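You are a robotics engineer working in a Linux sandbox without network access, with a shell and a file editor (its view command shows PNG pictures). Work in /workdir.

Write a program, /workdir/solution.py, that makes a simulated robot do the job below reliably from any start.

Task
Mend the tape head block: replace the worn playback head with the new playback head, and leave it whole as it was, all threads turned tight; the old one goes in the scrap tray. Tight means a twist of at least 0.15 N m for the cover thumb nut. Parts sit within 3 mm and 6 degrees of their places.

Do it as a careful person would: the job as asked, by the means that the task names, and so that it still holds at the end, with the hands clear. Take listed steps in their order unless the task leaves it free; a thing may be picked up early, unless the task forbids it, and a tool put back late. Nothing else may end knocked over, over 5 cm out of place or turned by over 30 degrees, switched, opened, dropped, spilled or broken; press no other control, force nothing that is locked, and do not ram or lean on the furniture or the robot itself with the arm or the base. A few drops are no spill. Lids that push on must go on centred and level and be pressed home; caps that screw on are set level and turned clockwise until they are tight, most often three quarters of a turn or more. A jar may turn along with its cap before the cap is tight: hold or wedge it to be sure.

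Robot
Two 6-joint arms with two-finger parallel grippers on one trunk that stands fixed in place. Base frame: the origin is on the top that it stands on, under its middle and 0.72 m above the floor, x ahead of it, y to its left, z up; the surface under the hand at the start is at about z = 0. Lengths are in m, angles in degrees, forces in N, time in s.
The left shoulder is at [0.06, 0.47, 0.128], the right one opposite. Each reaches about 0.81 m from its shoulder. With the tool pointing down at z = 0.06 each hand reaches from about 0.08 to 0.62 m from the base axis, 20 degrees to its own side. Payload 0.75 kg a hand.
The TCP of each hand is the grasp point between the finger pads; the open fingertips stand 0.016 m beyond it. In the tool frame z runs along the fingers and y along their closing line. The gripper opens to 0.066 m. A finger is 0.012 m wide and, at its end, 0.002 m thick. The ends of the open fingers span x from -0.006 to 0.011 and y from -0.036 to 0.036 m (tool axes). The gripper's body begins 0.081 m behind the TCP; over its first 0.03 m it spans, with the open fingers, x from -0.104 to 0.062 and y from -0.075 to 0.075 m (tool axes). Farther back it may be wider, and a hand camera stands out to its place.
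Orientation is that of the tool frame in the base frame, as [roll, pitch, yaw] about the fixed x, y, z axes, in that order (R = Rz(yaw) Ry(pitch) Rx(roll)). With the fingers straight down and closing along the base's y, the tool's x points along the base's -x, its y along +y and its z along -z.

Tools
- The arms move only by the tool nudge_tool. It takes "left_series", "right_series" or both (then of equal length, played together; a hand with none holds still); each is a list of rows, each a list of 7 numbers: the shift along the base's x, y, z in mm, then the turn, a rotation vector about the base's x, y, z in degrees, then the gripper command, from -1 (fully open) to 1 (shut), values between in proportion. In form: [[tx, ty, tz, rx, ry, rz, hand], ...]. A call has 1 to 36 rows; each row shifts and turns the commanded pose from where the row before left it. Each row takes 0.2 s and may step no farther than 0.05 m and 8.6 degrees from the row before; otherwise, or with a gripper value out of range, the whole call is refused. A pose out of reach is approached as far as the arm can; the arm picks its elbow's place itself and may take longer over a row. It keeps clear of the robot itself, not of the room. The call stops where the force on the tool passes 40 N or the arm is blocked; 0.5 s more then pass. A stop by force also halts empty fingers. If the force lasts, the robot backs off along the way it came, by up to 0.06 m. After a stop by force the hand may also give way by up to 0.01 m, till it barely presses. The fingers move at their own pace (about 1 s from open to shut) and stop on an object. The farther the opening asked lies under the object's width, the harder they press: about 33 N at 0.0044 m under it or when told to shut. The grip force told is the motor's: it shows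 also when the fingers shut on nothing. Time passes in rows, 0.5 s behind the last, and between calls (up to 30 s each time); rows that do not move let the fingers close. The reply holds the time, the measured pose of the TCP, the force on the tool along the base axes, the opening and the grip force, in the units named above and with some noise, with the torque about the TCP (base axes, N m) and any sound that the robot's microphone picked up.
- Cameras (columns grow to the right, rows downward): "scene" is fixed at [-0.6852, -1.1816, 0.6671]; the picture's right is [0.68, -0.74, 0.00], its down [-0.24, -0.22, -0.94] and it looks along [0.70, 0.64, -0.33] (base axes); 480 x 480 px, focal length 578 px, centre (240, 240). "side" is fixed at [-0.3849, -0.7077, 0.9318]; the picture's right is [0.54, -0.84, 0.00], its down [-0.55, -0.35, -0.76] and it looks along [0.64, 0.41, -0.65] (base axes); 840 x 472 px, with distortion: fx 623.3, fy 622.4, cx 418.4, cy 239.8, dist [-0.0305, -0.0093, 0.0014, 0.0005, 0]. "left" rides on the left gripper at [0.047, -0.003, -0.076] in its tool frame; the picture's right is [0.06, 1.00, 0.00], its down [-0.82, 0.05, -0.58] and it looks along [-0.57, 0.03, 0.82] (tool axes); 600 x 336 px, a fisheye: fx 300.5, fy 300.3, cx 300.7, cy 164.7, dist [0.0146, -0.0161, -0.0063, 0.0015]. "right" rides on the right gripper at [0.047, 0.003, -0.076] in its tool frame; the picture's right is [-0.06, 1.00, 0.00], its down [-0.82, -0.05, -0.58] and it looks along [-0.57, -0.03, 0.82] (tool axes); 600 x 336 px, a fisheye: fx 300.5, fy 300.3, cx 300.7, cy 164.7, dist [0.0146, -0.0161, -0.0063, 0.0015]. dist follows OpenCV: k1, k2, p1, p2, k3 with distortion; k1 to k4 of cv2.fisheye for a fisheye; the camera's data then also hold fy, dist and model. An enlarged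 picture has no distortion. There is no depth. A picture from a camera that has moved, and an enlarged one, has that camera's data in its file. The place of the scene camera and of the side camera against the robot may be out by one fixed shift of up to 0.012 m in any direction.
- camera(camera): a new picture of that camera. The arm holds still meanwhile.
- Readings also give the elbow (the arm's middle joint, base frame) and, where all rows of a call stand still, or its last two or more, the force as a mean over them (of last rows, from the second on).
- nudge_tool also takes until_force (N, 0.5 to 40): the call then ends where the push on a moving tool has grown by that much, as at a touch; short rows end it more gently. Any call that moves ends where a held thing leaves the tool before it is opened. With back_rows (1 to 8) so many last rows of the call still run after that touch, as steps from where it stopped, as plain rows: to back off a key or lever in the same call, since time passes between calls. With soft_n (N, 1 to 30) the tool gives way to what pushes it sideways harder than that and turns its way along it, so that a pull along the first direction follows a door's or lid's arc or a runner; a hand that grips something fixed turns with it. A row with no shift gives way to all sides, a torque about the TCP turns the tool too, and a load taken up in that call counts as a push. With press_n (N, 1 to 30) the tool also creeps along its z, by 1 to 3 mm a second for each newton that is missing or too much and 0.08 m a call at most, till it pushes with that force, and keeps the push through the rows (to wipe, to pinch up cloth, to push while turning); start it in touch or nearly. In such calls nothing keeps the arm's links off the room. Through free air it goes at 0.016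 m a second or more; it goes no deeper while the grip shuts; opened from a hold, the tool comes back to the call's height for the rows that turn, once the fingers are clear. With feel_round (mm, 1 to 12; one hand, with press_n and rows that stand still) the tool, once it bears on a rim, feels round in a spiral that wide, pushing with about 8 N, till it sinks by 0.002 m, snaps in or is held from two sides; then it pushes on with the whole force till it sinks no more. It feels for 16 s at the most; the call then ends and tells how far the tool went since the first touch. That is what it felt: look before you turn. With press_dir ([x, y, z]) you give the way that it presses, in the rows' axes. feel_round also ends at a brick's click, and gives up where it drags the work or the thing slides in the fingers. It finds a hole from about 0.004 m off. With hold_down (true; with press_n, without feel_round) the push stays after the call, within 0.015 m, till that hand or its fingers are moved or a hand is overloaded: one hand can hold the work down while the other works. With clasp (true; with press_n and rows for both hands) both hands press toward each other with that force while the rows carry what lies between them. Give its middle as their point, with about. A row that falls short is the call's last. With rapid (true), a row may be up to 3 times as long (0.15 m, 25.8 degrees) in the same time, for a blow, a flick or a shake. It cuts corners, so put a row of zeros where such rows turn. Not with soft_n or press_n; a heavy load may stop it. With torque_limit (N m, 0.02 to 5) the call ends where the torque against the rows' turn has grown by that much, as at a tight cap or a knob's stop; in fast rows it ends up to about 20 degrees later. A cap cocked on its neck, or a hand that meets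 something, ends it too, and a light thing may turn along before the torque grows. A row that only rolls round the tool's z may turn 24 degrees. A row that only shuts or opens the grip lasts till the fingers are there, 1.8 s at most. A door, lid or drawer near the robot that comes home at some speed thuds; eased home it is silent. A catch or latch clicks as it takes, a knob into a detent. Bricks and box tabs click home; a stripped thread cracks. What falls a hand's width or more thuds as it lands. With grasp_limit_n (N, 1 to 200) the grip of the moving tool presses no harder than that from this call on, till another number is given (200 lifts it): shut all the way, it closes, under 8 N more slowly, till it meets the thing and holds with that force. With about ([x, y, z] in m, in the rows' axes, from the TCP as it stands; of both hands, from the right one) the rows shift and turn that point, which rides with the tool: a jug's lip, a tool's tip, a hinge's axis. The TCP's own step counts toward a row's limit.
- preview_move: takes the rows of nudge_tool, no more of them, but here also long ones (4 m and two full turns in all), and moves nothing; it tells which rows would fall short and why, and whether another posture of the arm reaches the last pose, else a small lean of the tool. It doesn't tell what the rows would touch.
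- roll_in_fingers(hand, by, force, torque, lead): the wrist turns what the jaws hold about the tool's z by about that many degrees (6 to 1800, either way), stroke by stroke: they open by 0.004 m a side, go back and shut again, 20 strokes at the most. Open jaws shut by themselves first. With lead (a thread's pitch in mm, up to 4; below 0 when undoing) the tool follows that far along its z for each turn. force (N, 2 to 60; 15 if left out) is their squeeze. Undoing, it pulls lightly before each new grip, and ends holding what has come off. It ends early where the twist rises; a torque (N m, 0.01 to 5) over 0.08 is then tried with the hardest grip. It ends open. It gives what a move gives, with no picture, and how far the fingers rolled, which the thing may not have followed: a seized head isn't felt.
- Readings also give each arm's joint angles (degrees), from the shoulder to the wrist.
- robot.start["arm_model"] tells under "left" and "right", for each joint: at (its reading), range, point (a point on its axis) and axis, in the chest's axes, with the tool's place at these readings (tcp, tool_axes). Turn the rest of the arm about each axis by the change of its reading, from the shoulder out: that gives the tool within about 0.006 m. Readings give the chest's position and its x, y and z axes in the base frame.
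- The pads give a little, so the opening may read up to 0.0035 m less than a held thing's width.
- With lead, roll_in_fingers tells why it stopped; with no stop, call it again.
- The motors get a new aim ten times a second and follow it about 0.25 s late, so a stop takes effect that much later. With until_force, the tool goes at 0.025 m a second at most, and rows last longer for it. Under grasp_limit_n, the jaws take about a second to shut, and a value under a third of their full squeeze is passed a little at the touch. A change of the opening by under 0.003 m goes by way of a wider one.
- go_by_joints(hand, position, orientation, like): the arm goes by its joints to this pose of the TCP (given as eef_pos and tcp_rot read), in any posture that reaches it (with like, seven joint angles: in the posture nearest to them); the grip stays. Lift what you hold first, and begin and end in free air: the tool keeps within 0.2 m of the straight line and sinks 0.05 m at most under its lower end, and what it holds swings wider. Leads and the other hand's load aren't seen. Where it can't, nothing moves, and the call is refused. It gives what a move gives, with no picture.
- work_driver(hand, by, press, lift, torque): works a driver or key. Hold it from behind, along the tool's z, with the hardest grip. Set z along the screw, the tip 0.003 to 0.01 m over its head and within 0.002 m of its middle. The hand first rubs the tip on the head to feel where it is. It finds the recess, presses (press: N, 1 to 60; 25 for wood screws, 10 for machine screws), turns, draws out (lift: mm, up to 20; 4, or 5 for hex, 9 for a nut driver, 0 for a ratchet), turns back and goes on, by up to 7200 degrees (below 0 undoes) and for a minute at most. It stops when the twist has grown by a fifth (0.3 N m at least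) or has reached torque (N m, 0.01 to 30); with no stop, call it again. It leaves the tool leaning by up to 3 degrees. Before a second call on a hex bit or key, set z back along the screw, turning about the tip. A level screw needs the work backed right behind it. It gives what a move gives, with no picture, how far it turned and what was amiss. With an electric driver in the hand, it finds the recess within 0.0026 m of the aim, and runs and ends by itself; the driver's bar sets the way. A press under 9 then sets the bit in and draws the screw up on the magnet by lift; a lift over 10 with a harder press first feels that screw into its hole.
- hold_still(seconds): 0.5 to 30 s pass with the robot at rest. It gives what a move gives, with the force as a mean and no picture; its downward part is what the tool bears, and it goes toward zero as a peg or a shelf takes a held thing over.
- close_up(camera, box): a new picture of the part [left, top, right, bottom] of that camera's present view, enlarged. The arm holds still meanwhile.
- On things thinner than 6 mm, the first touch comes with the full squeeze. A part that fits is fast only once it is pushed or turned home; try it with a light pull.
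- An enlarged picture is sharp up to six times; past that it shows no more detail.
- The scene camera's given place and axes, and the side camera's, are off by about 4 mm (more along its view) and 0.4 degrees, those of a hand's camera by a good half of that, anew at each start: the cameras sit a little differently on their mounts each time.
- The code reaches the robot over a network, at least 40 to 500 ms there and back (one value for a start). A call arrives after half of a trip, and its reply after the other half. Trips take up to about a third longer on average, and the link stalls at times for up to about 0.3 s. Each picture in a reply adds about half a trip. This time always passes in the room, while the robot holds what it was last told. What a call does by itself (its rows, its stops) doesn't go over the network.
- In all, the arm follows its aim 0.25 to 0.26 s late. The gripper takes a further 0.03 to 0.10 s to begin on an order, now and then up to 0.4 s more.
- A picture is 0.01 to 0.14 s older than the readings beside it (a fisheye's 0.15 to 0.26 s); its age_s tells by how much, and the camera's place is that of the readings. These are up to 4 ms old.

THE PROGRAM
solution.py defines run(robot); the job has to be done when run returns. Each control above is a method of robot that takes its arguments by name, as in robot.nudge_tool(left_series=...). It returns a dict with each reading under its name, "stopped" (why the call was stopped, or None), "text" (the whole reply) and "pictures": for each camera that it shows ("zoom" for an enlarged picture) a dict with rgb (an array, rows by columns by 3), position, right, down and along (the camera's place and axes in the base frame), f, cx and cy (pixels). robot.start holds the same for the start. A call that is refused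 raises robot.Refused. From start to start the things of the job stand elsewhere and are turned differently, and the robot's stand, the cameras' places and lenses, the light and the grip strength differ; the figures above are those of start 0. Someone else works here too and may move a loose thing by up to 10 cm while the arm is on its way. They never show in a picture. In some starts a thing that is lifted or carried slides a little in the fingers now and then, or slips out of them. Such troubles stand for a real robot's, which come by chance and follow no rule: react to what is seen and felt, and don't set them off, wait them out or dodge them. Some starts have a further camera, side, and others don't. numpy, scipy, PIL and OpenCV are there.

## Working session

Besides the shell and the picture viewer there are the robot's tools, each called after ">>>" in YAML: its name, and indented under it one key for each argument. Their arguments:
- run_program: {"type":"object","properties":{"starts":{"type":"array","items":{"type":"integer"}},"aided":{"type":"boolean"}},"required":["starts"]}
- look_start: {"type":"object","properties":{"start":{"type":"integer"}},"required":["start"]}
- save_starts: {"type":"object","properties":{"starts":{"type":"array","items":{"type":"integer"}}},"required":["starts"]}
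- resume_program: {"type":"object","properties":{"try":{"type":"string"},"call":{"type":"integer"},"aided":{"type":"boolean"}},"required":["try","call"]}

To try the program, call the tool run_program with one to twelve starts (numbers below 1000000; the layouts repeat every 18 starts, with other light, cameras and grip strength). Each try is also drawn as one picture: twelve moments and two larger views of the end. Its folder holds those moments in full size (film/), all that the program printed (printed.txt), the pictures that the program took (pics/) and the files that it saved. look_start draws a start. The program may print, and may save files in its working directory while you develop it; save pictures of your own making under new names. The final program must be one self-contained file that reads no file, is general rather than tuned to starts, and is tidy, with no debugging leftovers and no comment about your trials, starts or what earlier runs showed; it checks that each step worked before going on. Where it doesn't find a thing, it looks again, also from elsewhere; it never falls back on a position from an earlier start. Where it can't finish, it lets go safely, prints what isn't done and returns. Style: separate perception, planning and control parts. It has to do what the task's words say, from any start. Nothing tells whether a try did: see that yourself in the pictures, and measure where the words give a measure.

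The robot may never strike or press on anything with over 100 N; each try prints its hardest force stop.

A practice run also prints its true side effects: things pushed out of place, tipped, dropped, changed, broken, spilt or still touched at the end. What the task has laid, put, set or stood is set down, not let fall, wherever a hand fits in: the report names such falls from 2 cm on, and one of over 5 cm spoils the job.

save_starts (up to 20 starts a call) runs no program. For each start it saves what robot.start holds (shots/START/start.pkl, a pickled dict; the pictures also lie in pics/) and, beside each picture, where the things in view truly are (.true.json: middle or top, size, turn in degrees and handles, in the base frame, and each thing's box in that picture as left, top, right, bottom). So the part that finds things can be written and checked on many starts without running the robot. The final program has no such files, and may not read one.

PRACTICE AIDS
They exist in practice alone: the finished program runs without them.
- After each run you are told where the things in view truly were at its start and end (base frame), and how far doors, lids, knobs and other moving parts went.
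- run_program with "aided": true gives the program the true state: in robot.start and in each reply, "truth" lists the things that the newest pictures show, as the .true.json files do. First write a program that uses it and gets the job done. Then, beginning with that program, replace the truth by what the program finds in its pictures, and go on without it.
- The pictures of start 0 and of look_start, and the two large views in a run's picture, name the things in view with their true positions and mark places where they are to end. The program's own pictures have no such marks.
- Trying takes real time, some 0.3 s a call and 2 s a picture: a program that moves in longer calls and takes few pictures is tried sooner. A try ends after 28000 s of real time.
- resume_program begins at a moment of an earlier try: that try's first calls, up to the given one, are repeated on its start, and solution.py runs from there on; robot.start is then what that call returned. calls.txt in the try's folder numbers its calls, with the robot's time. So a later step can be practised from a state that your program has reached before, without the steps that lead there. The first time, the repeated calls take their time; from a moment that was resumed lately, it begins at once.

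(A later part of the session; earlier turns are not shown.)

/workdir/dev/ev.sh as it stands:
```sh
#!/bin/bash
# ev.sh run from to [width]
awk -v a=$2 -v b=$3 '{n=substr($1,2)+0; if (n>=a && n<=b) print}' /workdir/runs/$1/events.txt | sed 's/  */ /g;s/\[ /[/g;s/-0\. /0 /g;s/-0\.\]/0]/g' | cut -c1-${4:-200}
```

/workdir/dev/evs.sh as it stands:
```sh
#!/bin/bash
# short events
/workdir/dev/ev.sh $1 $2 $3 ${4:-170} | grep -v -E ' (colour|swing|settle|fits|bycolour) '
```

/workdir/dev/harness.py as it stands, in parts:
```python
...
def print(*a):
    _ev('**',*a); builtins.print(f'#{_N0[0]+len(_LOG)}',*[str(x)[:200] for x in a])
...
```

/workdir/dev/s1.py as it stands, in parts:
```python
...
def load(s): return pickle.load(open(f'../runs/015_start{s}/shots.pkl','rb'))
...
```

>>> run_program:
  starts: [312,313,314,315,316,317,318,319,320,321,322,323]
  aided: true

```text
start 312: the program ran to its end; ended at 1652 s after 655 calls; force stops 0; side effects: none; picture: runs/045_start312/film.png
truly, at the start (base frame, m): head block plate middle [0.169, -0.035, 0.037], turned -123.0 degrees; tape guide middle [0.178, 0.055, 0.032], turned -123.0 degrees; tape guide middle [0.091, -0.08, 0.032], turned -123.0 degrees; hum shield middle [0.143, -0.075, 0.037], turned -123.0 degrees; head cover middle [0.169, -0.035, 0.067], turned -123.0 degrees; erase head middle [0.195, 0.005, 0.035], turned -123.0 degrees; record head middle [0.169, -0.035, 0.035], turned -123.0 degrees; playback head middle [0.306, -0.018, 0.016], turned -18.0 degrees; cover thumb nut middle [0.217, 0.039, 0.069], turned -123.0 degrees; cover thumb nut middle [0.121, -0.109, 0.069], turned -123.0 degrees; scrap top [0.215, 0.17, 0.004], turned -94.0 degrees; spare head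 board middle [0.275, -0.266, 0.009], turned -84.0 degrees; scrap tray middle [0.215, 0.17, 0.011], turned -94.0 degrees; head block leaflet middle [0.512, -0.402, 0.133], turned -105.0 degrees
truly, at the end (base frame, m): head block plate middle [0.168, -0.035, 0.037], turned -123.0 degrees; tape guide middle [0.177, 0.055, 0.032], turned -123.0 degrees; tape guide middle [0.091, -0.08, 0.032], turned -123.0 degrees; hum shield middle [0.143, -0.075, 0.037], turned -123.0 degrees; head cover middle [0.168, -0.035, 0.067], turned -123.0 degrees; erase head middle [0.194, 0.006, 0.035], turned -123.0 degrees; record head middle [0.168, -0.035, 0.035], turned -123.0 degrees; playback head middle [0.143, -0.075, 0.035], turned -123.0 degrees; cover thumb nut middle [0.216, 0.039, 0.069], turned -91.0 degrees; cover thumb nut middle [0.121, -0.109, 0.069], turned 9.0 degrees; worn playback head middle [0.216, 0.169, 0.02], turned -154.0 degrees; scrap top [0.215, 0.17, 0.004], turned -94.0 degrees; head block leaflet middle [0.512, -0.402, 0.133], turned -105.0 degrees; spare head board middle [0.275, -0.266, 0.009], turned -84.0 degrees; scrap tray middle [0.215, 0.17, 0.011], turned -94.0 degrees
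truly, parts that move: brown carton left bottom flap turns from 90 (shut) to 0 (open) degrees: 0 at the start, 0 to 0 on the way, 0 at the end; brown carton back bottom flap turns from 90 (shut) to 0 (open) degrees: 0 at the start, 0 to 0 on the way, 0 at the end; brown carton front bottom flap turns from 90 (shut) to 0 (open) degrees: 0 at the start, 0 to 0 on the way, 0 at the end
#173 Could not take off the cover yet: TEST DROP cover row 5 of 14 at [326.   51.5  60.8] yaw-80 up1.00.
#486 The first nut is tight: 0.30 N m.
#502 Could not tighten the second nut yet: TEST DROP second nut row 1 of 6 at [ 123.8 -186.9   70. ] yaw-121 up1.00.
#654 The second nut is tight: 0.26 N m.
#654 The head block is mended.

start 313: the program ran to its end; ended at 1420 s after 529 calls; force stops 0; side effects: none; picture: runs/045_start313/film.png
truly, at the start (base frame, m): head block plate middle [0.353, -0.142, 0.037], turned -42.0 degrees; tape guide middle [0.266, -0.119, 0.032], turned -42.0 degrees; tape guide middle [0.384, -0.226, 0.032], turned -42.0 degrees; hum shield middle [0.388, -0.174, 0.037], turned -42.0 degrees; head cover middle [0.353, -0.142, 0.067], turned -42.0 degrees; erase head middle [0.317, -0.11, 0.035], turned -42.0 degrees; record head middle [0.353, -0.142, 0.035], turned -42.0 degrees; playback head middle [0.347, -0.313, 0.025], turned 35.0 degrees; cover thumb nut middle [0.287, -0.083, 0.069], turned -42.0 degrees; cover thumb nut middle [0.418, -0.201, 0.069], turned -42.0 degrees; worn playback head middle [0.388, -0.174, 0.035], turned -42.0 degrees; scrap top [0.269, 0.081, 0.004], turned -98.0 degrees; scrap tray middle [0.269, 0.081, 0.011], turned -98.0 degrees; spare head board middle [0.311, -0.335, 0.009], turned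 -106.0 degrees; head block leaflet middle [0.549, -0.517, 0.133], turned -90.0 degrees
truly, at the end (base frame, m): head block plate middle [0.352, -0.144, 0.037], turned -43.0 degrees; tape guide middle [0.265, -0.12, 0.032], turned -43.0 degrees; tape guide middle [0.383, -0.228, 0.032], turned -43.0 degrees; hum shield middle [0.387, -0.176, 0.037], turned -43.0 degrees; head cover middle [0.351, -0.143, 0.067], turned -43.0 degrees; erase head middle [0.317, -0.111, 0.035], turned -43.0 degrees; record head middle [0.352, -0.144, 0.035], turned -43.0 degrees; playback head middle [0.387, -0.176, 0.035], turned -43.0 degrees; cover thumb nut middle [0.287, -0.084, 0.069], turned 39.0 degrees; cover thumb nut middle [0.417, -0.203, 0.069], turned -22.0 degrees; worn playback head middle [0.255, 0.064, 0.02], turned -128.0 degrees; scrap top [0.269, 0.081, 0.004], turned -98.0 degrees; spare head board middle [0.311, -0.335, 0.009], turned -105.0 degrees; head block leaflet middle [0.549, -0.517, 0.133], turned -90.0 degrees
#174 Could not take off the cover yet: TEST DROP cover row 8 of 12 at [ 149.8 -142.6   49. ] yaw-108 up1.00.
#340 Could not fit the cover yet: TEST DROP cover row 8 of 24 at [ 298.7 -368.1   60.6] yaw-111 up1.00.
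#455 The first nut is tight: 0.30 N m.
#528 The second nut is tight: 0.26 N m.
#528 The head block is mended.

start 314: the program ran to its end; ended at 1427 s after 483 calls; force stops 0; side effects: hb board was pushed out of place; picture: runs/045_start314/film.png
truly, at the start (base frame, m): head block plate middle [0.152, -0.078, 0.037], turned -89.0 degrees; tape guide middle [0.11, 0.001, 0.032], turned -89.0 degrees; tape guide middle [0.113, -0.159, 0.032], turned -89.0 degrees; hum shield middle [0.153, -0.126, 0.037], turned -89.0 degrees; head cover middle [0.152, -0.078, 0.067], turned -89.0 degrees; erase head middle [0.151, -0.03, 0.035], turned -89.0 degrees; record head middle [0.152, -0.078, 0.035], turned -89.0 degrees; playback head middle [0.277, -0.108, 0.016], turned -128.0 degrees; cover thumb nut middle [0.151, 0.01, 0.069], turned -89.0 degrees; cover thumb nut middle [0.154, -0.166, 0.069], turned -89.0 degrees; scrap top [0.207, 0.132, 0.004], turned -104.0 degrees; head block leaflet middle [0.485, -0.406, 0.133], turned -104.0 degrees; scrap tray middle [0.207, 0.132, 0.011], turned -104.0 degrees; spare head board middle [0.169, -0.298, 0.009], turned -118.0 degrees
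truly, at the end (base frame, m): head block plate middle [0.152, -0.078, 0.037], turned -89.0 degrees; tape guide middle [0.11, 0.001, 0.032], turned -89.0 degrees; tape guide middle [0.113, -0.159, 0.032], turned -89.0 degrees; hum shield middle [0.267, -0.365, 0.02], turned -29.0 degrees; head cover middle [0.445, -0.111, 0.009], turned -179.0 degrees; erase head middle [0.151, -0.03, 0.035], turned -89.0 degrees; record head middle [0.152, -0.078, 0.035], turned -89.0 degrees; playback head middle [0.277, -0.108, 0.016], turned -128.0 degrees; cover thumb nut middle [0.371, 0.139, 0.008], turned 42.0 degrees; cover thumb nut middle [0.303, -0.255, 0.008], turned -22.0 degrees; worn playback head middle [0.151, -0.108, 0.037], turned 91.0 degrees; scrap top [0.207, 0.132, 0.004], turned -104.0 degrees; head block leaflet middle [0.612, -0.494, 0.133], turned -129.0 degrees
#211 Could not put the worn head in the scrap tray yet: TEST DROP worn head row 1 of 11 at [ 177.6 -101.3   63.7] yaw-79 up1.00.
#223 Could not put the worn head in the scrap tray yet: the worn head is not where it was.
#316 Could not put the worn head in the scrap tray yet: the worn head is not where it was.
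#326 Could not put the worn head in the scrap tray yet: the worn head is not where it was.
#389 Could not put the worn head in the scrap tray yet: the left arm fell short by 0.033 m and 4 degrees.
#474 Could not put the worn head in the scrap tray yet: no arm can take the worn head to its place.
#476 Could not put the worn head in the scrap tray yet: no arm can take the worn head to its place.
#478 Could not put the worn head in the scrap tray yet: no arm can take the worn head to its place.
#480 Could not put the worn head in the scrap tray yet: no arm can take the worn head to its place.
#482 Could not put the worn head in the scrap tray yet: no arm can take the worn head to its place.
#482 Not done: put the worn head in the scrap tray; fit the new head; fit the hum shield; fit the cover; tighten the first nut; tighten the second nut.

start 315: the program ran to its end; ended at 1459 s after 580 calls; force stops 0; side effects: none; picture: runs/045_start315/film.png
truly, at the start (base frame, m): head block plate middle [0.32, -0.02, 0.037], turned 32.0 degrees; tape guide middle [0.274, -0.097, 0.032], turned 32.0 degrees; tape guide middle [0.41, -0.013, 0.032], turned 32.0 degrees; hum shield middle [0.361, 0.005, 0.037], turned 32.0 degrees; head cover middle [0.32, -0.02, 0.067], turned 32.0 degrees; erase head middle [0.279, -0.045, 0.035], turned 32.0 degrees; record head middle [0.32, -0.02, 0.035], turned 32.0 degrees; playback head middle [0.388, 0.182, 0.011], turned 163.0 degrees; cover thumb nut middle [0.245, -0.066, 0.069], turned 32.0 degrees; cover thumb nut middle [0.395, 0.026, 0.069], turned 32.0 degrees; worn playback head middle [0.361, 0.005, 0.035], turned 32.0 degrees; scrap top [0.172, 0.137, 0.004], turned 96.0 degrees; spare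 head board middle [0.431, 0.256, 0.009], turned 50.0 degrees; scrap tray middle [0.172, 0.137, 0.011], turned 96.0 degrees
truly, at the end (base frame, m): head block plate middle [0.32, -0.02, 0.037], turned 32.0 degrees; tape guide middle [0.274, -0.096, 0.032], turned 32.0 degrees; tape guide middle [0.41, -0.013, 0.032], turned 32.0 degrees; hum shield middle [0.361, 0.005, 0.037], turned 32.0 degrees; head cover middle [0.321, -0.02, 0.067], turned 32.0 degrees; erase head middle [0.279, -0.045, 0.035], turned 32.0 degrees; record head middle [0.32, -0.02, 0.035], turned 32.0 degrees; playback head middle [0.361, 0.006, 0.035], turned 32.0 degrees; cover thumb nut middle [0.245, -0.066, 0.069], turned 88.0 degrees; cover thumb nut middle [0.395, 0.026, 0.069], turned -174.0 degrees; worn playback head middle [0.172, 0.137, 0.02], turned 6.0 degrees; scrap top [0.172, 0.137, 0.004], turned 96.0 degrees; head block leaflet middle [0.43, 0.62, 0.133], turned 35.0 degrees; spare head board middle [0.431, 0.256, 0.009], turned 50.0 degrees
#240 Could not fit the new head yet: TEST DROP new head row 0 of 17 at [382.8 204.3  48.6] yaw160 up0.06.
#371 Could not fit the cover yet: TEST DROP cover row 0 of 11 at [ 163.8 -216.4   65. ] yaw89 up1.00.
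#494 The first nut is tight: 0.27 N m.
#579 The second nut is tight: 0.27 N m.
#579 The head block is mended.

start 316: the program ran to its end; ended at 1528 s after 604 calls; force stops 0; side effects: none; picture: runs/045_start316/film.png
truly, at the start (base frame, m): head block plate middle [0.132, 0.027, 0.037], turned -95.0 degrees; tape guide middle [0.098, 0.11, 0.032], turned -95.0 degrees; tape guide middle [0.085, -0.05, 0.032], turned -95.0 degrees; hum shield middle [0.128, -0.021, 0.037], turned -95.0 degrees; head cover middle [0.132, 0.027, 0.067], turned -95.0 degrees; erase head middle [0.136, 0.074, 0.035], turned -95.0 degrees; record head middle [0.132, 0.027, 0.035], turned -95.0 degrees; playback head middle [0.349, 0.122, 0.016], turned -166.0 degrees; cover thumb nut middle [0.14, 0.114, 0.069], turned -95.0 degrees; cover thumb nut middle [0.125, -0.061, 0.069], turned -95.0 degrees; worn playback head middle [0.128, -0.021, 0.035], turned -95.0 degrees; scrap top [0.275, 0.22, 0.004], turned -90.0 degrees; scrap tray middle [0.275, 0.22, 0.011], turned -90.0 degrees; spare head board middle [0.315, -0.202, 0.009], turned -71.0 degrees; diffuser frame middle [0.329, 0.1, -0.169], turned -90.0 degrees
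truly, at the end (base frame, m): head block plate middle [0.132, 0.027, 0.037], turned -95.0 degrees; tape guide middle [0.098, 0.11, 0.032], turned -95.0 degrees; tape guide middle [0.085, -0.05, 0.032], turned -95.0 degrees; hum shield middle [0.128, -0.021, 0.037], turned -95.0 degrees; head cover middle [0.132, 0.027, 0.067], turned -95.0 degrees; erase head middle [0.136, 0.075, 0.035], turned -95.0 degrees; record head middle [0.132, 0.027, 0.035], turned -95.0 degrees; playback head middle [0.128, -0.021, 0.035], turned -95.0 degrees; cover thumb nut middle [0.14, 0.114, 0.069], turned -124.0 degrees; cover thumb nut middle [0.125, -0.061, 0.069], turned -99.0 degrees; worn playback head middle [0.277, 0.218, 0.02], turned -150.0 degrees; scrap top [0.275, 0.22, 0.004], turned -90.0 degrees; head block leaflet middle [0.548, -0.417, 0.133], turned -78.0 degrees; scrap tray middle [0.275, 0.22, 0.011], turned -90.0 degrees; spare head board middle [0.315, -0.202, 0.009], turned -71.0 degrees
truly, parts that move: brown carton back bottom flap turns from 90 (shut) to 0 (open) degrees: 0 at the start, 0 to 0 on the way, 0 at the end; brown carton right bottom flap turns from 90 (shut) to 0 (open) degrees: -0 at the start, -0 to -0 on the way, -0 at the end; brown carton left bottom flap turns from 90 (shut) to 0 (open) degrees: 0 at the start, 0 to 0 on the way, 0 at the end; brown carton left wall turns from 90 (shut) to 0 (open) degrees: 2 at the start, 2 to 2 on the way, 2 at the end
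#175 Could not take off the cover yet: TEST DROP cover row 8 of 13 at [416.2 140.1  50. ] yaw-68 up1.00.
#279 Could not fit the new head yet: TEST DROP new head row 17 of 21 at [271.9   7.   34.1] yaw69 up0.98.
#530 The first nut is tight: 0.26 N m.
#603 The second nut is tight: 0.27 N m.
#603 The head block is mended.

start 317: the program ran to its end; ended at 1514 s after 613 calls; force stops 0; side effects: none; picture: runs/045_start317/film.png
truly, at the start (base frame, m): head block plate middle [0.197, -0.034, 0.037], turned -99.0 degrees; tape guide middle [0.168, 0.051, 0.032], turned -99.0 degrees; tape guide middle [0.144, -0.107, 0.032], turned -99.0 degrees; hum shield middle [0.19, -0.082, 0.037], turned -99.0 degrees; head cover middle [0.197, -0.034, 0.067], turned -99.0 degrees; erase head middle [0.204, 0.013, 0.035], turned -99.0 degrees; record head middle [0.197, -0.034, 0.035], turned -99.0 degrees; playback head middle [0.09, -0.249, 0.011], turned -4.0 degrees; cover thumb nut middle [0.21, 0.053, 0.069], turned -99.0 degrees; cover thumb nut middle [0.184, -0.121, 0.069], turned -99.0 degrees; worn playback head middle [0.19, -0.082, 0.035], turned -99.0 degrees; scrap top [0.13, 0.179, 0.004], turned -73.0 degrees; head block leaflet middle [0.431, -0.36, 0.133], turned -85.0 degrees; spare head board middle [0.164, -0.234, 0.009], turned -60.0 degrees; scrap tray middle [0.13, 0.179, 0.011], turned -73.0 degrees
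truly, at the end (base frame, m): head block plate middle [0.197, -0.034, 0.037], turned -99.0 degrees; tape guide middle [0.169, 0.051, 0.032], turned -99.0 degrees; tape guide middle [0.145, -0.107, 0.032], turned -99.0 degrees; hum shield middle [0.19, -0.081, 0.037], turned -99.0 degrees; head cover middle [0.198, -0.035, 0.067], turned -99.0 degrees; erase head middle [0.204, 0.013, 0.035], turned -99.0 degrees; record head middle [0.197, -0.034, 0.035], turned -99.0 degrees; playback head middle [0.19, -0.081, 0.035], turned -99.0 degrees; cover thumb nut middle [0.211, 0.053, 0.069], turned -86.0 degrees; cover thumb nut middle [0.184, -0.121, 0.069], turned -36.0 degrees; worn playback head middle [0.129, 0.181, 0.02], turned 167.0 degrees; scrap top [0.13, 0.179, 0.004], turned -74.0 degrees; head block leaflet middle [0.431, -0.36, 0.133], turned -85.0 degrees; spare head board middle [0.164, -0.234, 0.009], turned -60.0 degrees; scrap tray middle [0.13, 0.179, 0.011], turned -74.0 degrees
#218 Could not put the worn head in the scrap tray yet: TEST DROP worn head row 13 of 18 at [143.3 128.5  56.6] yaw-2 up1.00.
#307 Could not fit the new head yet: TEST DROP new head row 0 of 23 at [  77.9 -130.6   44.9] yaw24 up-0.00.
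#397 Could not fit the hum shield yet: TEST DROP hum shield row 13 of 18 at [213.2 -61.5  64.9] yaw-77 up1.00.
#545 The first nut is tight: 0.26 N m.
#612 The second nut is tight: 0.30 N m.
#612 The head block is mended.

start 318: the program ran to its end; ended at 1595 s after 713 calls; force stops 0; side effects: none; picture: runs/045_start318/film.png
truly, at the start (base frame, m): head block plate middle [0.217, -0.097, 0.037], turned -138.0 degrees; tape guide middle [0.248, -0.012, 0.032], turned -138.0 degrees; tape guide middle [0.13, -0.12, 0.032], turned -138.0 degrees; hum shield middle [0.181, -0.129, 0.037], turned -138.0 degrees; head cover middle [0.217, -0.097, 0.067], turned -138.0 degrees; erase head middle [0.252, -0.064, 0.035], turned -138.0 degrees; record head middle [0.217, -0.097, 0.035], turned -138.0 degrees; playback head middle [0.351, -0.269, 0.016], turned -101.0 degrees; cover thumb nut middle [0.282, -0.037, 0.069], turned -138.0 degrees; cover thumb nut middle [0.152, -0.156, 0.069], turned -138.0 degrees; worn playback head middle [0.181, -0.129, 0.035], turned -138.0 degrees; scrap top [0.217, 0.114, 0.004], turned -102.0 degrees; scrap tray middle [0.217, 0.114, 0.011], turned -102.0 degrees; spare head board middle [0.209, -0.286, 0.009], turned -73.0 degrees; head block leaflet middle [0.56, -0.548, 0.133], turned -88.0 degrees
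truly, at the end (base frame, m): head block plate middle [0.217, -0.097, 0.037], turned -138.0 degrees; tape guide middle [0.248, -0.013, 0.032], turned -138.0 degrees; tape guide middle [0.13, -0.12, 0.032], turned -138.0 degrees; hum shield middle [0.182, -0.129, 0.037], turned -138.0 degrees; head cover middle [0.217, -0.096, 0.067], turned -138.0 degrees; erase head middle [0.252, -0.064, 0.035], turned -138.0 degrees; record head middle [0.217, -0.097, 0.035], turned -138.0 degrees; playback head middle [0.181, -0.129, 0.035], turned -137.0 degrees; cover thumb nut middle [0.282, -0.038, 0.069], turned -98.0 degrees; cover thumb nut middle [0.152, -0.156, 0.069], turned -2.0 degrees; worn playback head middle [0.201, 0.099, 0.02], turned -42.0 degrees; scrap top [0.217, 0.114, 0.004], turned -102.0 degrees; spare head board middle [0.209, -0.286, 0.009], turned -73.0 degrees; head block leaflet middle [0.56, -0.548, 0.133], turned -88.0 degrees
#174 Could not take off the cover yet: TEST DROP cover row 1 of 9 at [ 296.2 -122.9   81.3] yaw-131 up1.00.
#363 Could not fit the new head yet: TEST DROP new head row 7 of 32 at [ 283.6 -292.5  211.6] yaw-135 up-0.02.
#520 Could not fit the cover yet: TEST DROP cover row 0 of 19 at [ 290.1 -577.6   35.8] yaw158 up1.00.
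#639 The first nut is tight: 0.31 N m.
#712 The second nut is tight: 0.32 N m.
#712 The head block is mended.

start 319: the program ran to its end; ended at 2283 s after 841 calls; force stops 0; side effects: none; picture: runs/045_start319/film.png
truly, at the start (base frame, m): head block plate middle [0.175, -0.149, 0.037], turned -127.0 degrees; tape guide middle [0.191, -0.06, 0.032], turned -127.0 degrees; tape guide middle [0.094, -0.188, 0.032], turned -127.0 degrees; hum shield middle [0.146, -0.187, 0.037], turned -127.0 degrees; head cover middle [0.175, -0.149, 0.067], turned -127.0 degrees; erase head middle [0.204, -0.11, 0.035], turned -127.0 degrees; record head middle [0.175, -0.149, 0.035], turned -127.0 degrees; playback head middle [0.181, -0.392, 0.016], turned -47.0 degrees; cover thumb nut middle [0.229, -0.078, 0.069], turned -127.0 degrees; cover thumb nut middle [0.122, -0.219, 0.069], turned -127.0 degrees; worn playback head middle [0.146, -0.187, 0.035], turned -127.0 degrees; scrap top [0.245, 0.057, 0.004], turned -85.0 degrees; spare head board middle [0.304, -0.377, 0.009], turned -76.0 degrees; head block leaflet middle [0.528, -0.464, 0.133], turned -82.0 degrees
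truly, at the end (base frame, m): head block plate middle [0.175, -0.149, 0.037], turned -127.0 degrees; tape guide middle [0.191, -0.06, 0.032], turned -127.0 degrees; tape guide middle [0.094, -0.188, 0.032], turned -127.0 degrees; hum shield middle [0.147, -0.187, 0.037], turned -127.0 degrees; head cover middle [0.175, -0.148, 0.067], turned -127.0 degrees; erase head middle [0.204, -0.11, 0.035], turned -127.0 degrees; record head middle [0.175, -0.149, 0.035], turned -127.0 degrees; playback head middle [0.146, -0.187, 0.035], turned -128.0 degrees; cover thumb nut middle [0.229, -0.078, 0.069], turned -58.0 degrees; cover thumb nut middle [0.122, -0.219, 0.069], turned -16.0 degrees; worn playback head middle [0.235, 0.035, 0.02], turned -25.0 degrees; scrap top [0.245, 0.057, 0.004], turned -85.0 degrees; spare head board middle [0.304, -0.377, 0.009], turned -76.0 degrees; head block leaflet middle [0.528, -0.464, 0.133], turned -82.0 degrees
#154 Could not take off the second nut yet: TEST DROP second nut row 5 of 7 at [ 264.  -260.9   35.9] yaw-120 up1.00.
#182 Could not take off the second nut yet: the second nut is not where it was.
#237 Could not take off the second nut yet: the second nut is not where it was.
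#247 Could not take off the second nut yet: the second nut is not where it was.
#324 Could not take off the cover yet: TEST DROP cover row 0 of 9 at [ 223.6 -121.5   88.5] yaw-117 up1.00.
#493 Could not fit the hum shield yet: TEST DROP hum shield row 14 of 15 at [ 138.3 -180.2   67.7] yaw-127 up1.00.
#592 Could not fit the cover yet: TEST DROP cover row 4 of 9 at [ 264.1 -108.9   91. ] yaw-111 up1.00.
#712 The first nut is tight: 0.27 N m.
#735 Could not tighten the second nut yet: TEST DROP second nut row 6 of 7 at [ 115.8 -211.9   91. ] yaw-22 up1.00.
#840 The second nut is tight: 0.26 N m.
#840 The head block is mended.

start 320: the program ran to its end; ended at 1913 s after 835 calls; force stops 0; side effects: none; picture: runs/045_start320/film.png
truly, at the start (base frame, m): head block plate middle [0.118, -0.163, 0.037], turned -86.0 degrees; tape guide middle [0.071, -0.087, 0.032], turned -86.0 degrees; tape guide middle [0.083, -0.246, 0.032], turned -86.0 degrees; hum shield middle [0.122, -0.211, 0.037], turned -86.0 degrees; head cover middle [0.118, -0.163, 0.067], turned -86.0 degrees; erase head middle [0.115, -0.116, 0.035], turned -86.0 degrees; record head middle [0.118, -0.163, 0.035], turned -86.0 degrees; playback head middle [0.311, -0.268, 0.016], turned 69.0 degrees; cover thumb nut middle [0.112, -0.076, 0.069], turned -86.0 degrees; cover thumb nut middle [0.125, -0.251, 0.069], turned -86.0 degrees; scrap top [0.293, 0.001, 0.004], turned 97.0 degrees; head block leaflet middle [0.499, -0.578, 0.133], turned -88.0 degrees; spare head board middle [0.231, -0.36, 0.009], turned -112.0 degrees
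truly, at the end (base frame, m): head block plate middle [0.13, -0.15, 0.037], turned -95.0 degrees; tape guide middle [0.095, -0.067, 0.032], turned -94.0 degrees; tape guide middle [0.083, -0.226, 0.032], turned -94.0 degrees; hum shield middle [0.125, -0.198, 0.037], turned -95.0 degrees; head cover middle [0.13, -0.15, 0.067], turned -95.0 degrees; playback head middle [0.126, -0.197, 0.035], turned -95.0 degrees; cover thumb nut middle [0.137, -0.062, 0.069], turned -68.0 degrees; cover thumb nut middle [0.122, -0.237, 0.069], turned -41.0 degrees; worn playback head middle [0.294, 0.002, 0.02], turned -23.0 degrees; scrap top [0.293, 0.001, 0.004], turned 97.0 degrees; spare head board middle [0.231, -0.36, 0.009], turned -112.0 degrees; head block leaflet middle [0.499, -0.578, 0.133], turned -88.0 degrees
#175 Could not take off the cover yet: TEST DROP cover row 1 of 12 at [ 209.5 -138.7   83.2] yaw-104 up1.00.
#339 Could not fit the new head yet: TEST DROP new head row 1 of 29 at [ 292.4 -257.7   34. ] yaw87 up1.00.
#442 Could not fit the hum shield yet: TEST DROP hum shield row 2 of 11 at [ 345.7 -159.3   53.4] yaw-67 up1.00.
#570 Could not fit the cover yet: TEST DROP cover row 7 of 9 at [119.9  99.6  35.9] yaw-90 up1.00.
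#589 Could not fit the cover yet: the cover is not where it was.
#735 Could not tighten the first nut yet: stopped in row 1 (right hand): the held thing left the tool; the commanded pose is now the measured one.
#767 The first nut is tight: 0.26 N m.
#834 The second nut is tight: 0.30 N m.
#834 The head block is mended.

start 321: the program ran to its end; ended at 1277 s after 544 calls; force stops 0; side effects: none; picture: runs/045_start321/film.png
truly, at the start (base frame, m): head block plate middle [0.193, -0.057, 0.037], turned -106.0 degrees; tape guide middle [0.176, 0.031, 0.032], turned -106.0 degrees; tape guide middle [0.131, -0.123, 0.032], turned -106.0 degrees; hum shield middle [0.18, -0.103, 0.037], turned -106.0 degrees; head cover middle [0.193, -0.057, 0.067], turned -106.0 degrees; erase head middle [0.206, -0.011, 0.035], turned -106.0 degrees; record head middle [0.193, -0.057, 0.035], turned -106.0 degrees; playback head middle [0.36, -0.146, 0.016], turned 159.0 degrees; cover thumb nut middle [0.218, 0.027, 0.069], turned -106.0 degrees; cover thumb nut middle [0.168, -0.142, 0.069], turned -106.0 degrees; worn playback head middle [0.18, -0.103, 0.035], turned -106.0 degrees; scrap top [0.212, 0.181, 0.004], turned -92.0 degrees; scrap tray middle [0.212, 0.181, 0.011], turned -92.0 degrees; spare head board middle [0.248, -0.261, 0.009], turned -116.0 degrees; head block leaflet middle [0.476, -0.407, 0.133], turned -81.0 degrees
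truly, at the end (base frame, m): head block plate middle [0.192, -0.057, 0.037], turned -106.0 degrees; tape guide middle [0.175, 0.032, 0.032], turned -106.0 degrees; tape guide middle [0.131, -0.122, 0.032], turned -106.0 degrees; hum shield middle [0.179, -0.102, 0.037], turned -106.0 degrees; head cover middle [0.192, -0.056, 0.067], turned -106.0 degrees; erase head middle [0.206, -0.01, 0.035], turned -106.0 degrees; record head middle [0.192, -0.057, 0.035], turned -106.0 degrees; playback head middle [0.179, -0.103, 0.035], turned -106.0 degrees; cover thumb nut middle [0.216, 0.028, 0.069], turned -79.0 degrees; cover thumb nut middle [0.169, -0.141, 0.069], turned -101.0 degrees; worn playback head middle [0.212, 0.18, 0.02], turned -152.0 degrees; scrap top [0.212, 0.181, 0.004], turned -92.0 degrees; head block leaflet middle [0.476, -0.407, 0.133], turned -81.0 degrees; spare head board middle [0.248, -0.261, 0.009], turned -116.0 degrees; scrap tray middle [0.212, 0.181, 0.011], turned -92.0 degrees
#176 Could not take off the cover yet: TEST DROP cover row 5 of 12 at [368.4  66.2  60.4] yaw-64 up1.00.
#351 Could not fit the cover yet: TEST DROP cover row 5 of 13 at [347.7  42.6  63.5] yaw-71 up1.00.
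#473 The first nut is tight: 0.27 N m.
#543 The second nut is tight: 0.27 N m.
#543 The head block is mended.

start 322: the program ran to its end; ended at 1366 s after 556 calls; force stops 0; side effects: none; picture: runs/045_start322/film.png
truly, at the start (base frame, m): head block plate middle [0.256, 0.013, 0.037], turned -85.0 degrees; tape guide middle [0.208, 0.089, 0.032], turned -85.0 degrees; tape guide middle [0.222, -0.07, 0.032], turned -85.0 degrees; hum shield middle [0.26, -0.035, 0.037], turned -85.0 degrees; head cover middle [0.256, 0.013, 0.067], turned -85.0 degrees; erase head middle [0.252, 0.061, 0.035], turned -85.0 degrees; record head middle [0.256, 0.013, 0.035], turned -85.0 degrees; playback head middle [0.343, -0.194, 0.011], turned 96.0 degrees; cover thumb nut middle [0.248, 0.1, 0.069], turned -85.0 degrees; cover thumb nut middle [0.263, -0.075, 0.069], turned -85.0 degrees; worn playback head middle [0.26, -0.035, 0.035], turned -85.0 degrees; scrap top [0.307, 0.207, 0.004], turned -85.0 degrees; scrap tray middle [0.307, 0.207, 0.011], turned -85.0 degrees; spare head board middle [0.268, -0.183, 0.009], turned -86.0 degrees; head block leaflet middle [0.605, -0.402, 0.133], turned -86.0 degrees
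truly, at the end (base frame, m): head block plate middle [0.256, 0.013, 0.037], turned -85.0 degrees; tape guide middle [0.208, 0.089, 0.032], turned -85.0 degrees; tape guide middle [0.222, -0.07, 0.032], turned -85.0 degrees; hum shield middle [0.26, -0.035, 0.037], turned -85.0 degrees; head cover middle [0.256, 0.013, 0.067], turned -85.0 degrees; erase head middle [0.252, 0.061, 0.035], turned -85.0 degrees; record head middle [0.256, 0.013, 0.035], turned -85.0 degrees; playback head middle [0.26, -0.035, 0.035], turned -85.0 degrees; cover thumb nut middle [0.248, 0.1, 0.069], turned -20.0 degrees; cover thumb nut middle [0.263, -0.075, 0.069], turned -60.0 degrees; worn playback head middle [0.307, 0.209, 0.02], turned -144.0 degrees; scrap top [0.307, 0.207, 0.004], turned -85.0 degrees; scrap tray middle [0.307, 0.207, 0.011], turned -85.0 degrees; head block leaflet middle [0.605, -0.402, 0.133], turned -86.0 degrees; spare head board middle [0.268, -0.183, 0.009], turned -86.0 degrees
truly, parts that move: brown carton back wall turns from 90 (shut) to 0 (open) degrees: 178 at the start, 178 to 178 on the way, 178 at the end; brown carton left bottom flap turns from 90 (shut) to 0 (open) degrees: 0 at the start, 0 to 0 on the way, 0 at the end; brown carton left wall turns from 90 (shut) to 0 (open) degrees: 2 at the start, 2 to 2 on the way, 2 at the end; brown carton back bottom flap turns from 90 (shut) to 0 (open) degrees: 0 at the start, 0 to 0 on the way, 0 at the end; brown carton right bottom flap turns from 90 (shut) to 0 (open) degrees: -0 at the start, -0 to -0 on the way, -0 at the end; brown carton front bottom flap turns from 90 (shut) to 0 (open) degrees: 0 at the start, 0 to 0 on the way, 0 at the end
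#171 Could not take off the cover yet: TEST DROP cover row 6 of 10 at [446.8 163.1  51.6] yaw-89 up1.00.
#485 The first nut is tight: 0.27 N m.
#555 The second nut is tight: 0.32 N m.
#555 The head block is mended.

start 323: the program ran to its end; ended at 1693 s after 678 calls; force stops 0; side effects: none; picture: runs/045_start323/film.png
truly, at the start (base frame, m): head block plate middle [0.304, 0.001, 0.037], turned -26.0 degrees; tape guide middle [0.214, -0.001, 0.032], turned -26.0 degrees; tape guide middle [0.357, -0.072, 0.032], turned -26.0 degrees; hum shield middle [0.347, -0.021, 0.037], turned -26.0 degrees; head cover middle [0.304, 0.001, 0.067], turned -26.0 degrees; erase head middle [0.261, 0.022, 0.035], turned -26.0 degrees; record head middle [0.304, 0.001, 0.035], turned -26.0 degrees; playback head middle [0.344, 0.34, 0.016], turned -23.0 degrees; cover thumb nut middle [0.225, 0.04, 0.069], turned -26.0 degrees; cover thumb nut middle [0.382, -0.039, 0.069], turned -26.0 degrees; worn playback head middle [0.347, -0.021, 0.035], turned -26.0 degrees; scrap top [0.132, 0.147, 0.004], turned 124.0 degrees; spare head board middle [0.437, 0.279, 0.009], turned 45.0 degrees; scrap tray middle [0.132, 0.147, 0.011], turned 124.0 degrees
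truly, at the end (base frame, m): head block plate middle [0.312, 0.01, 0.037], turned -20.0 degrees; tape guide middle [0.223, -0.001, 0.032], turned -20.0 degrees; tape guide middle [0.374, -0.055, 0.032], turned -1.0 degrees; hum shield middle [0.357, -0.006, 0.037], turned -20.0 degrees; head cover middle [0.313, 0.01, 0.067], turned -20.0 degrees; erase head middle [0.267, 0.026, 0.035], turned -20.0 degrees; record head middle [0.312, 0.01, 0.035], turned -20.0 degrees; playback head middle [0.357, -0.006, 0.035], turned -20.0 degrees; cover thumb nut middle [0.229, 0.04, 0.069], turned 17.0 degrees; cover thumb nut middle [0.395, -0.02, 0.069], turned -88.0 degrees; worn playback head middle [0.132, 0.147, 0.02], turned -176.0 degrees; scrap top [0.132, 0.147, 0.004], turned 124.0 degrees; head block leaflet middle [0.441, 0.607, 0.133], turned 36.0 degrees; spare head board middle [0.437, 0.279, 0.009], turned 45.0 degrees
#144 Could not take off the second nut yet: TEST DROP second nut row 3 of 9 at [ 367.2 -121.2   72.5] yaw7 up1.00.
#253 Could not take off the cover yet: the cover met something above the table.
#256 Could not take off the cover yet: TEST DROP cover row 7 of 13 at [ 234.3 -150.    39.4] yaw123 up1.00.
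#352 Could not fit the new head yet: TEST DROP new head row 11 of 21 at [409.  323.4  88.5] yaw-35 up-0.01.
#606 The first nut is tight: 0.27 N m.
#677 The second nut is tight: 0.28 N m.
#677 The head block is mended.
```

```bash
cd /workdir; dev/evs.sh 045_start314 205 400 170 | cut -c1-170 | head -70
```

```text
#207 t527 closed worn head 0.0209 32.9
#208 t527 ! ['heard: pop'] None
#209 t529 see held r True 0.77/48[0 0.2 -0.2][0.4 0.2 -0.5] [2.7 0. 30.4] yaw-90 up-1.00
#209 t529 plan worn head right halt [300. -8. 0.] yaw-30 up1.00 grip z [0. 0 -1.] q [63. 40. 67. 0 73. 2.] cpu2.1
#211 t534 ** Could not put the worn head in the scrap tray yet: TEST DROP worn head row 1 of 11 at [177.6 -101.3 63.7] yaw-79 up1.00.
#221 t556 see worn head r False 0.19/54[0.5 -1. -11.5][0 -0.4 0.8] 0.30/63[2.6 5.6 -8.1][1. -0.3 0.8] [150.9 -99.4 19.1] yaw161 up0.94
#221 t556 see worn head r True 0.30/63[-0.8 -0.1 -1.7][1.1 1.5 1.6] 0.43/56[-1.5 -4.2 2.7][0.9 -1.1 1.4] [153.1 -97.5 18.7] yaw163 up0.94
#221 t556 examine worn head [146.3 -134.1 16. ] True [152.4 -98. 17.7] yaw163 up0.94 cpu16
#221 t556 pushing worn head ('right', array([-38.6, -10.4, 0. ])) cpu3
#223 t576 see worn head r False 0.18/56[0.6 0.4 -2.1][0.2 0.1 0.6] 0.29/73[-12.1 -10.3 6.1][5.7 0.4 15. ] [152.4 -98. 17.7] yaw163 up0.94
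#223 t576 ** Could not put the worn head in the scrap tray yet: the worn head is not where it was.
#233 t604 examine worn head [154.9 -141.5 16. ] False 0.37/68 0.48/55 0.37/91 0.31/72 0.37/68 0.28/93 0.34/95 0.41/70 0.33/92 0.30/110 0.37/73 0.32/81 0.24/89 0.44/54 0.3
#237 t625 examine worn head [134.1 -31. 16. ] False 0.26/103[0.2 -0.4 1.8][-0.2 0 1. ] False cpu1
#246 t655 see worn head r False 0.29/43[-1.9 -0.4 -5. ][0 0 0.] 0.22/42[-22.6 -1. -6.1][0.1 -1.8 -4.7] [157.7 -126.2 18.9] yaw-99 up0.94
#246 t655 see worn head r False 0.21/79[-1.3 -0.5 -1.5][0. 0.4 0.3] 0.18/73[-23.4 -1.8 -9.3][0.1 -0.6 -1.5] [157.7 -126.2 18.9] yaw-99 up0.94
#246 t655 examine worn head [165.4 -128.2 16. ] False False cpu12
#266 t702 examine worn head [544. -452. 0.] False 0.34/44 0.27/44 0.38/48 0.35/38 0.34/44 0.37/55 0.28/36 0.32/51 0.35/54 0.43/40 0.29/51 0.49/50 0.26/33 0.29/55 0.40/54 
#274 t737 examine worn head [612. -268. 0.] False 0.38/52[1.8 -0.9 1.3][-0.1 0. -0.5] 0.25/66[-0.9 -0.1 2.3][0. 0.1 1.2] False cpu1
#281 t759 see worn head r True 0.40/77[1.7 -3.7 -0.8][0.3 -0.1 0.4] 0.48/75[4.8 -6.2 -1.7][0.6 1.1 -1.4] [155.3 -315.6 6.9] yaw153 up-0.01
#281 t759 see worn head r True 0.45/85[-2.5 4.4 2.2][-0.2 -0.4 0.1] 0.35/78[-4.2 4.4 -15.3][-0.3 4.2 0. ] [158.6 -315.2 10.6] yaw153 up-0.01
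#281 t759 examine worn head [168. -292. 0.] True [158.6 -315.2 11.1] yaw153 up-0.01 cpu19
#281 t759 plan worn head right halt [291.9 -22.1 10.8] yaw150 up0.00 grip z [0. -1. 0] q [63. 40. 68. 0. 71. 3.] cpu7.1
#283 t787 see worn head r True 0.33/60[0.3 -2.9 0.1][0.1 -0.2 0. ] 0.55/63[0.3 1.8 -4.9][-0.1 -1.1 0. ] [156.3 -319. 11.1] yaw152 up-0.01
#286 t790 see worn head r True 0.49/79[0.5 0.3 -0.4][-0.1 0. 0.1] 0.54/81[0.2 3.7 -2.5][-0.4 0 0.1] [155.3 -320.5 11.1] yaw152 up-0.01
#297 t808 closed worn head 0.0232 33.5
#299 t810 see held r True 0.49/71 0.50/70 0.58/69 [18.5 0.1 13.9] yaw90 up-0.01
#299 t810 plan worn head right halt [291.9 -22.1 10.8] yaw150 up0.00 grip z [0 -1. 0] q [63. 40. 68. 0 72. 3.] cpu7.5
#301 t822 see held r True 0.43/70 0.43/70 0.49/69 [18.5 0.3 13.9] yaw90 up-0.01
#305 t828 descend 0.0 1.4,-0.6,4.7 -0.6,0.7,-1.2 -0.7,0.8,-1.5 F [2, 3, 7]
#313 t846 see worn head r True 0.37/75[-0.8 0.1 0.8][0.2 -0.4 0.4] 0.37/69[-1.1 1.3 1.7][-0.1 -0.1 0.4] [321. -9.4 10.4] yaw60 up0.01
#313 t846 see worn head r True 0.29/85[0.4 2. -0.8][-0.3 -0.1 -0.2] 0.47/68[-3.1 1.5 -6.4][-0.3 0.6 -0.2] [323.5 -14.5 10.6] yaw60 up0.01
#313 t846 examine worn head [299.7 -7. 0. ] True [323.5 -14.5 10.7] yaw60 up0.01 cpu19
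#313 t846 plan worn head left final [210.1 129. 4.1] yaw75 up1.00 grip z [0 0.6 -0.8] q [-53. 34. 88. -23. 92. -32.] cpu0.4
#316 t873 see worn head l False 0.28/63[0.1 0.7 2.5][-0.3 0.3 0. ] 0.29/65[4. 0.3 5.9][-0.2 -2.7 0 ] [323.5 -14.5 10.7] yaw60 up0.01
#316 t873 ** Could not put the worn head in the scrap tray yet: the worn head is not where it was.
#324 t892 see worn head l True 0.34/79[-4.4 1.3 2.2][0.6 0.2 0.3] 0.45/81[-4.4 1.2 5.2][0.8 0.2 0.5] [297. -15.8 10.9] yaw18 up0.02
#324 t892 see worn head l True 0.30/91[-2.4 0.3 0. ][-0.3 0.1 0.1] 0.42/95[-1.9 -0.1 -8.6][-0.7 0. 0.1] [294.8 -22.7 9.7] yaw20 up0.02
#324 t892 examine worn head [309.4 -6.2 0. ] True [294.2 -22.9 10.7] yaw19 up0.02 cpu17
#324 t892 plan worn head left final [210.1 129. 4.1] yaw165 up1.00 grip z [0.6 0 -0.8] q [-53. 34. 88. -23. 92. -32.] cpu0.4
#326 t912 see worn head l False 0.31/65[-1.4 0 -0.4][-0.3 -0.2 0. ] 0.34/74[0.6 0.6 13.7][-3.2 -0.1 0 ] [294.2 -22.9 10.7] yaw19 up0.02
#326 t912 ** Could not put the worn head in the scrap tray yet: the worn head is not where it was.
#330 t919 examine worn head [302.3 -8.8 0. ] False 0.19/73[-0.3 0.5 1.3][1. -0.2 0.5] False cpu1
#338 t942 see worn head l False 0.27/61[2.3 -0.3 -10.8][0 0 0] 0.28/68[5.4 1.1 10.6][0.1 0 0 ] [308.3 -0.1 -0.8] yaw-121 up1.00
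#338 t942 see worn head l False 0.25/73[1.5 -0.8 -9. ][-0.1 0.1 -0.1] 0.22/74[7.2 8.7 9.2][0.1 0 0.2] [308.3 -0.1 -0.8] yaw-121 up1.00
#338 t942 examine worn head [291.3 49.2 0. ] False False cpu15
#346 t978 examine worn head [231.6 63.5 0. ] False 0.29/74 0.30/68 0.19/69 0.35/70 0.29/70 0.25/69 0.31/72 0.31/71 0.20/73 0.39/67 0.33/74 0.14/69 0.34/70 0.08/32 0.25/33
#354 t1010 examine worn head [310.2 5.4 0. ] False 0.49/78 0.46/85 0.13/111 0.15/88 0.27/79 0.09/73 0.13/40 0.41/77 0.35/93 0.22/56 0.41/82 0.24/79 0.06/108 0.49/78 0.12/
#371 t1055 examine worn head [365.6 124.5 0. ] False 0.26/85[-0.2 0.3 0.7][-0.8 1.5 -0.1] False cpu1
#375 t1067 examine worn head [181.2 68.4 16. ] False 0.22/73[0.4 -0.6 -2.1][0.2 -0.6 -1. ] False cpu1
#382 t1088 examine worn head [280. 168. 0.] False 0.31/70 0.38/76 0.20/86 0.37/86 0.39/80 0.24/72 0.29/86 0.28/122 0.26/80 0.28/91 0.34/76 0.25/80 0.25/97 0.28/80 0.27/89
#389 t1121 ** Could not put the worn head in the scrap tray yet: the left arm fell short by 0.033 m and 4 degrees.
#393 t1128 examine worn head [302.3 -8.8 0. ] False 0.36/48[-2.1 -1. 2.8][-0.1 -0.2 -0.1] 0.18/73[0.3 0.4 -0.2][0.8 0. 0.4] False cpu1
```

```bash
cd /workdir; cat > dev/tr.py <<'EOF'
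import pickle,sys,numpy as np
L=pickle.load(open(f'/workdir/runs/{sys.argv[1]}/log.pkl','rb'))
for name in sys.argv[2:]:
    last=None;m=0
    for n,(c,k,r) in enumerate(L,1):
        if c not in('close_up','camera'): continue
        for t in r.get('truth') or []:
            if t['name']==name:
                cur=(t['centre'],t.get('yaw'),t.get('tilt'))
                if last is None or np.linalg.norm(np.subtract(cur[0],last[0]))>0.0025 or abs(cur[1]-last[1])>1.5: print(name,m,n,cur); last=cur
                m=n
EOF
python3 dev/tr.py 045_start314 'head block leaflet' 'worn playback head'; python3 dev/tr.py 045_start320 'head block plate'; python3 dev/tr.py 045_start323 'head block plate'
```

```text
head block leaflet 0 8 ([0.485, -0.406, 0.133], -104.0, 0)
head block leaflet 260 262 ([0.545, -0.459, 0.133], -115.0, 0)
head block leaflet 262 264 ([0.548, -0.467, 0.133], -116.0, 0)
head block leaflet 264 266 ([0.592, -0.48, 0.133], -124.0, 0)
head block leaflet 468 470 ([0.632, -0.484, 0.139], -125.0, 11)
head block leaflet 470 472 ([0.622, -0.483, 0.136], -127.0, 5)
head block leaflet 472 474 ([0.612, -0.494, 0.133], -129.0, 0)
worn playback head 0 21 ([0.153, -0.126, 0.035], -89.0, 0)
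worn playback head 203 209 ([0.153, -0.128, 0.054], -89.0, 2)
worn playback head 209 215 ([0.151, -0.108, 0.037], 91.0, 126)
head block plate 0 8 ([0.118, -0.163, 0.037], -86.0, 0)
head block plate 715 719 ([0.123, -0.156, 0.037], -91.0, 0)
head block plate 719 739 ([0.128, -0.145, 0.037], -93.0, 0)
head block plate 746 750 ([0.13, -0.149, 0.037], -95.0, 0)
head block plate 0 8 ([0.304, 0.001, 0.037], -26.0, 0)
head block plate 165 175 ([0.308, 0.004, 0.037], -23.0, 0)
head block plate 226 235 ([0.312, 0.009, 0.037], -19.0, 0)
```

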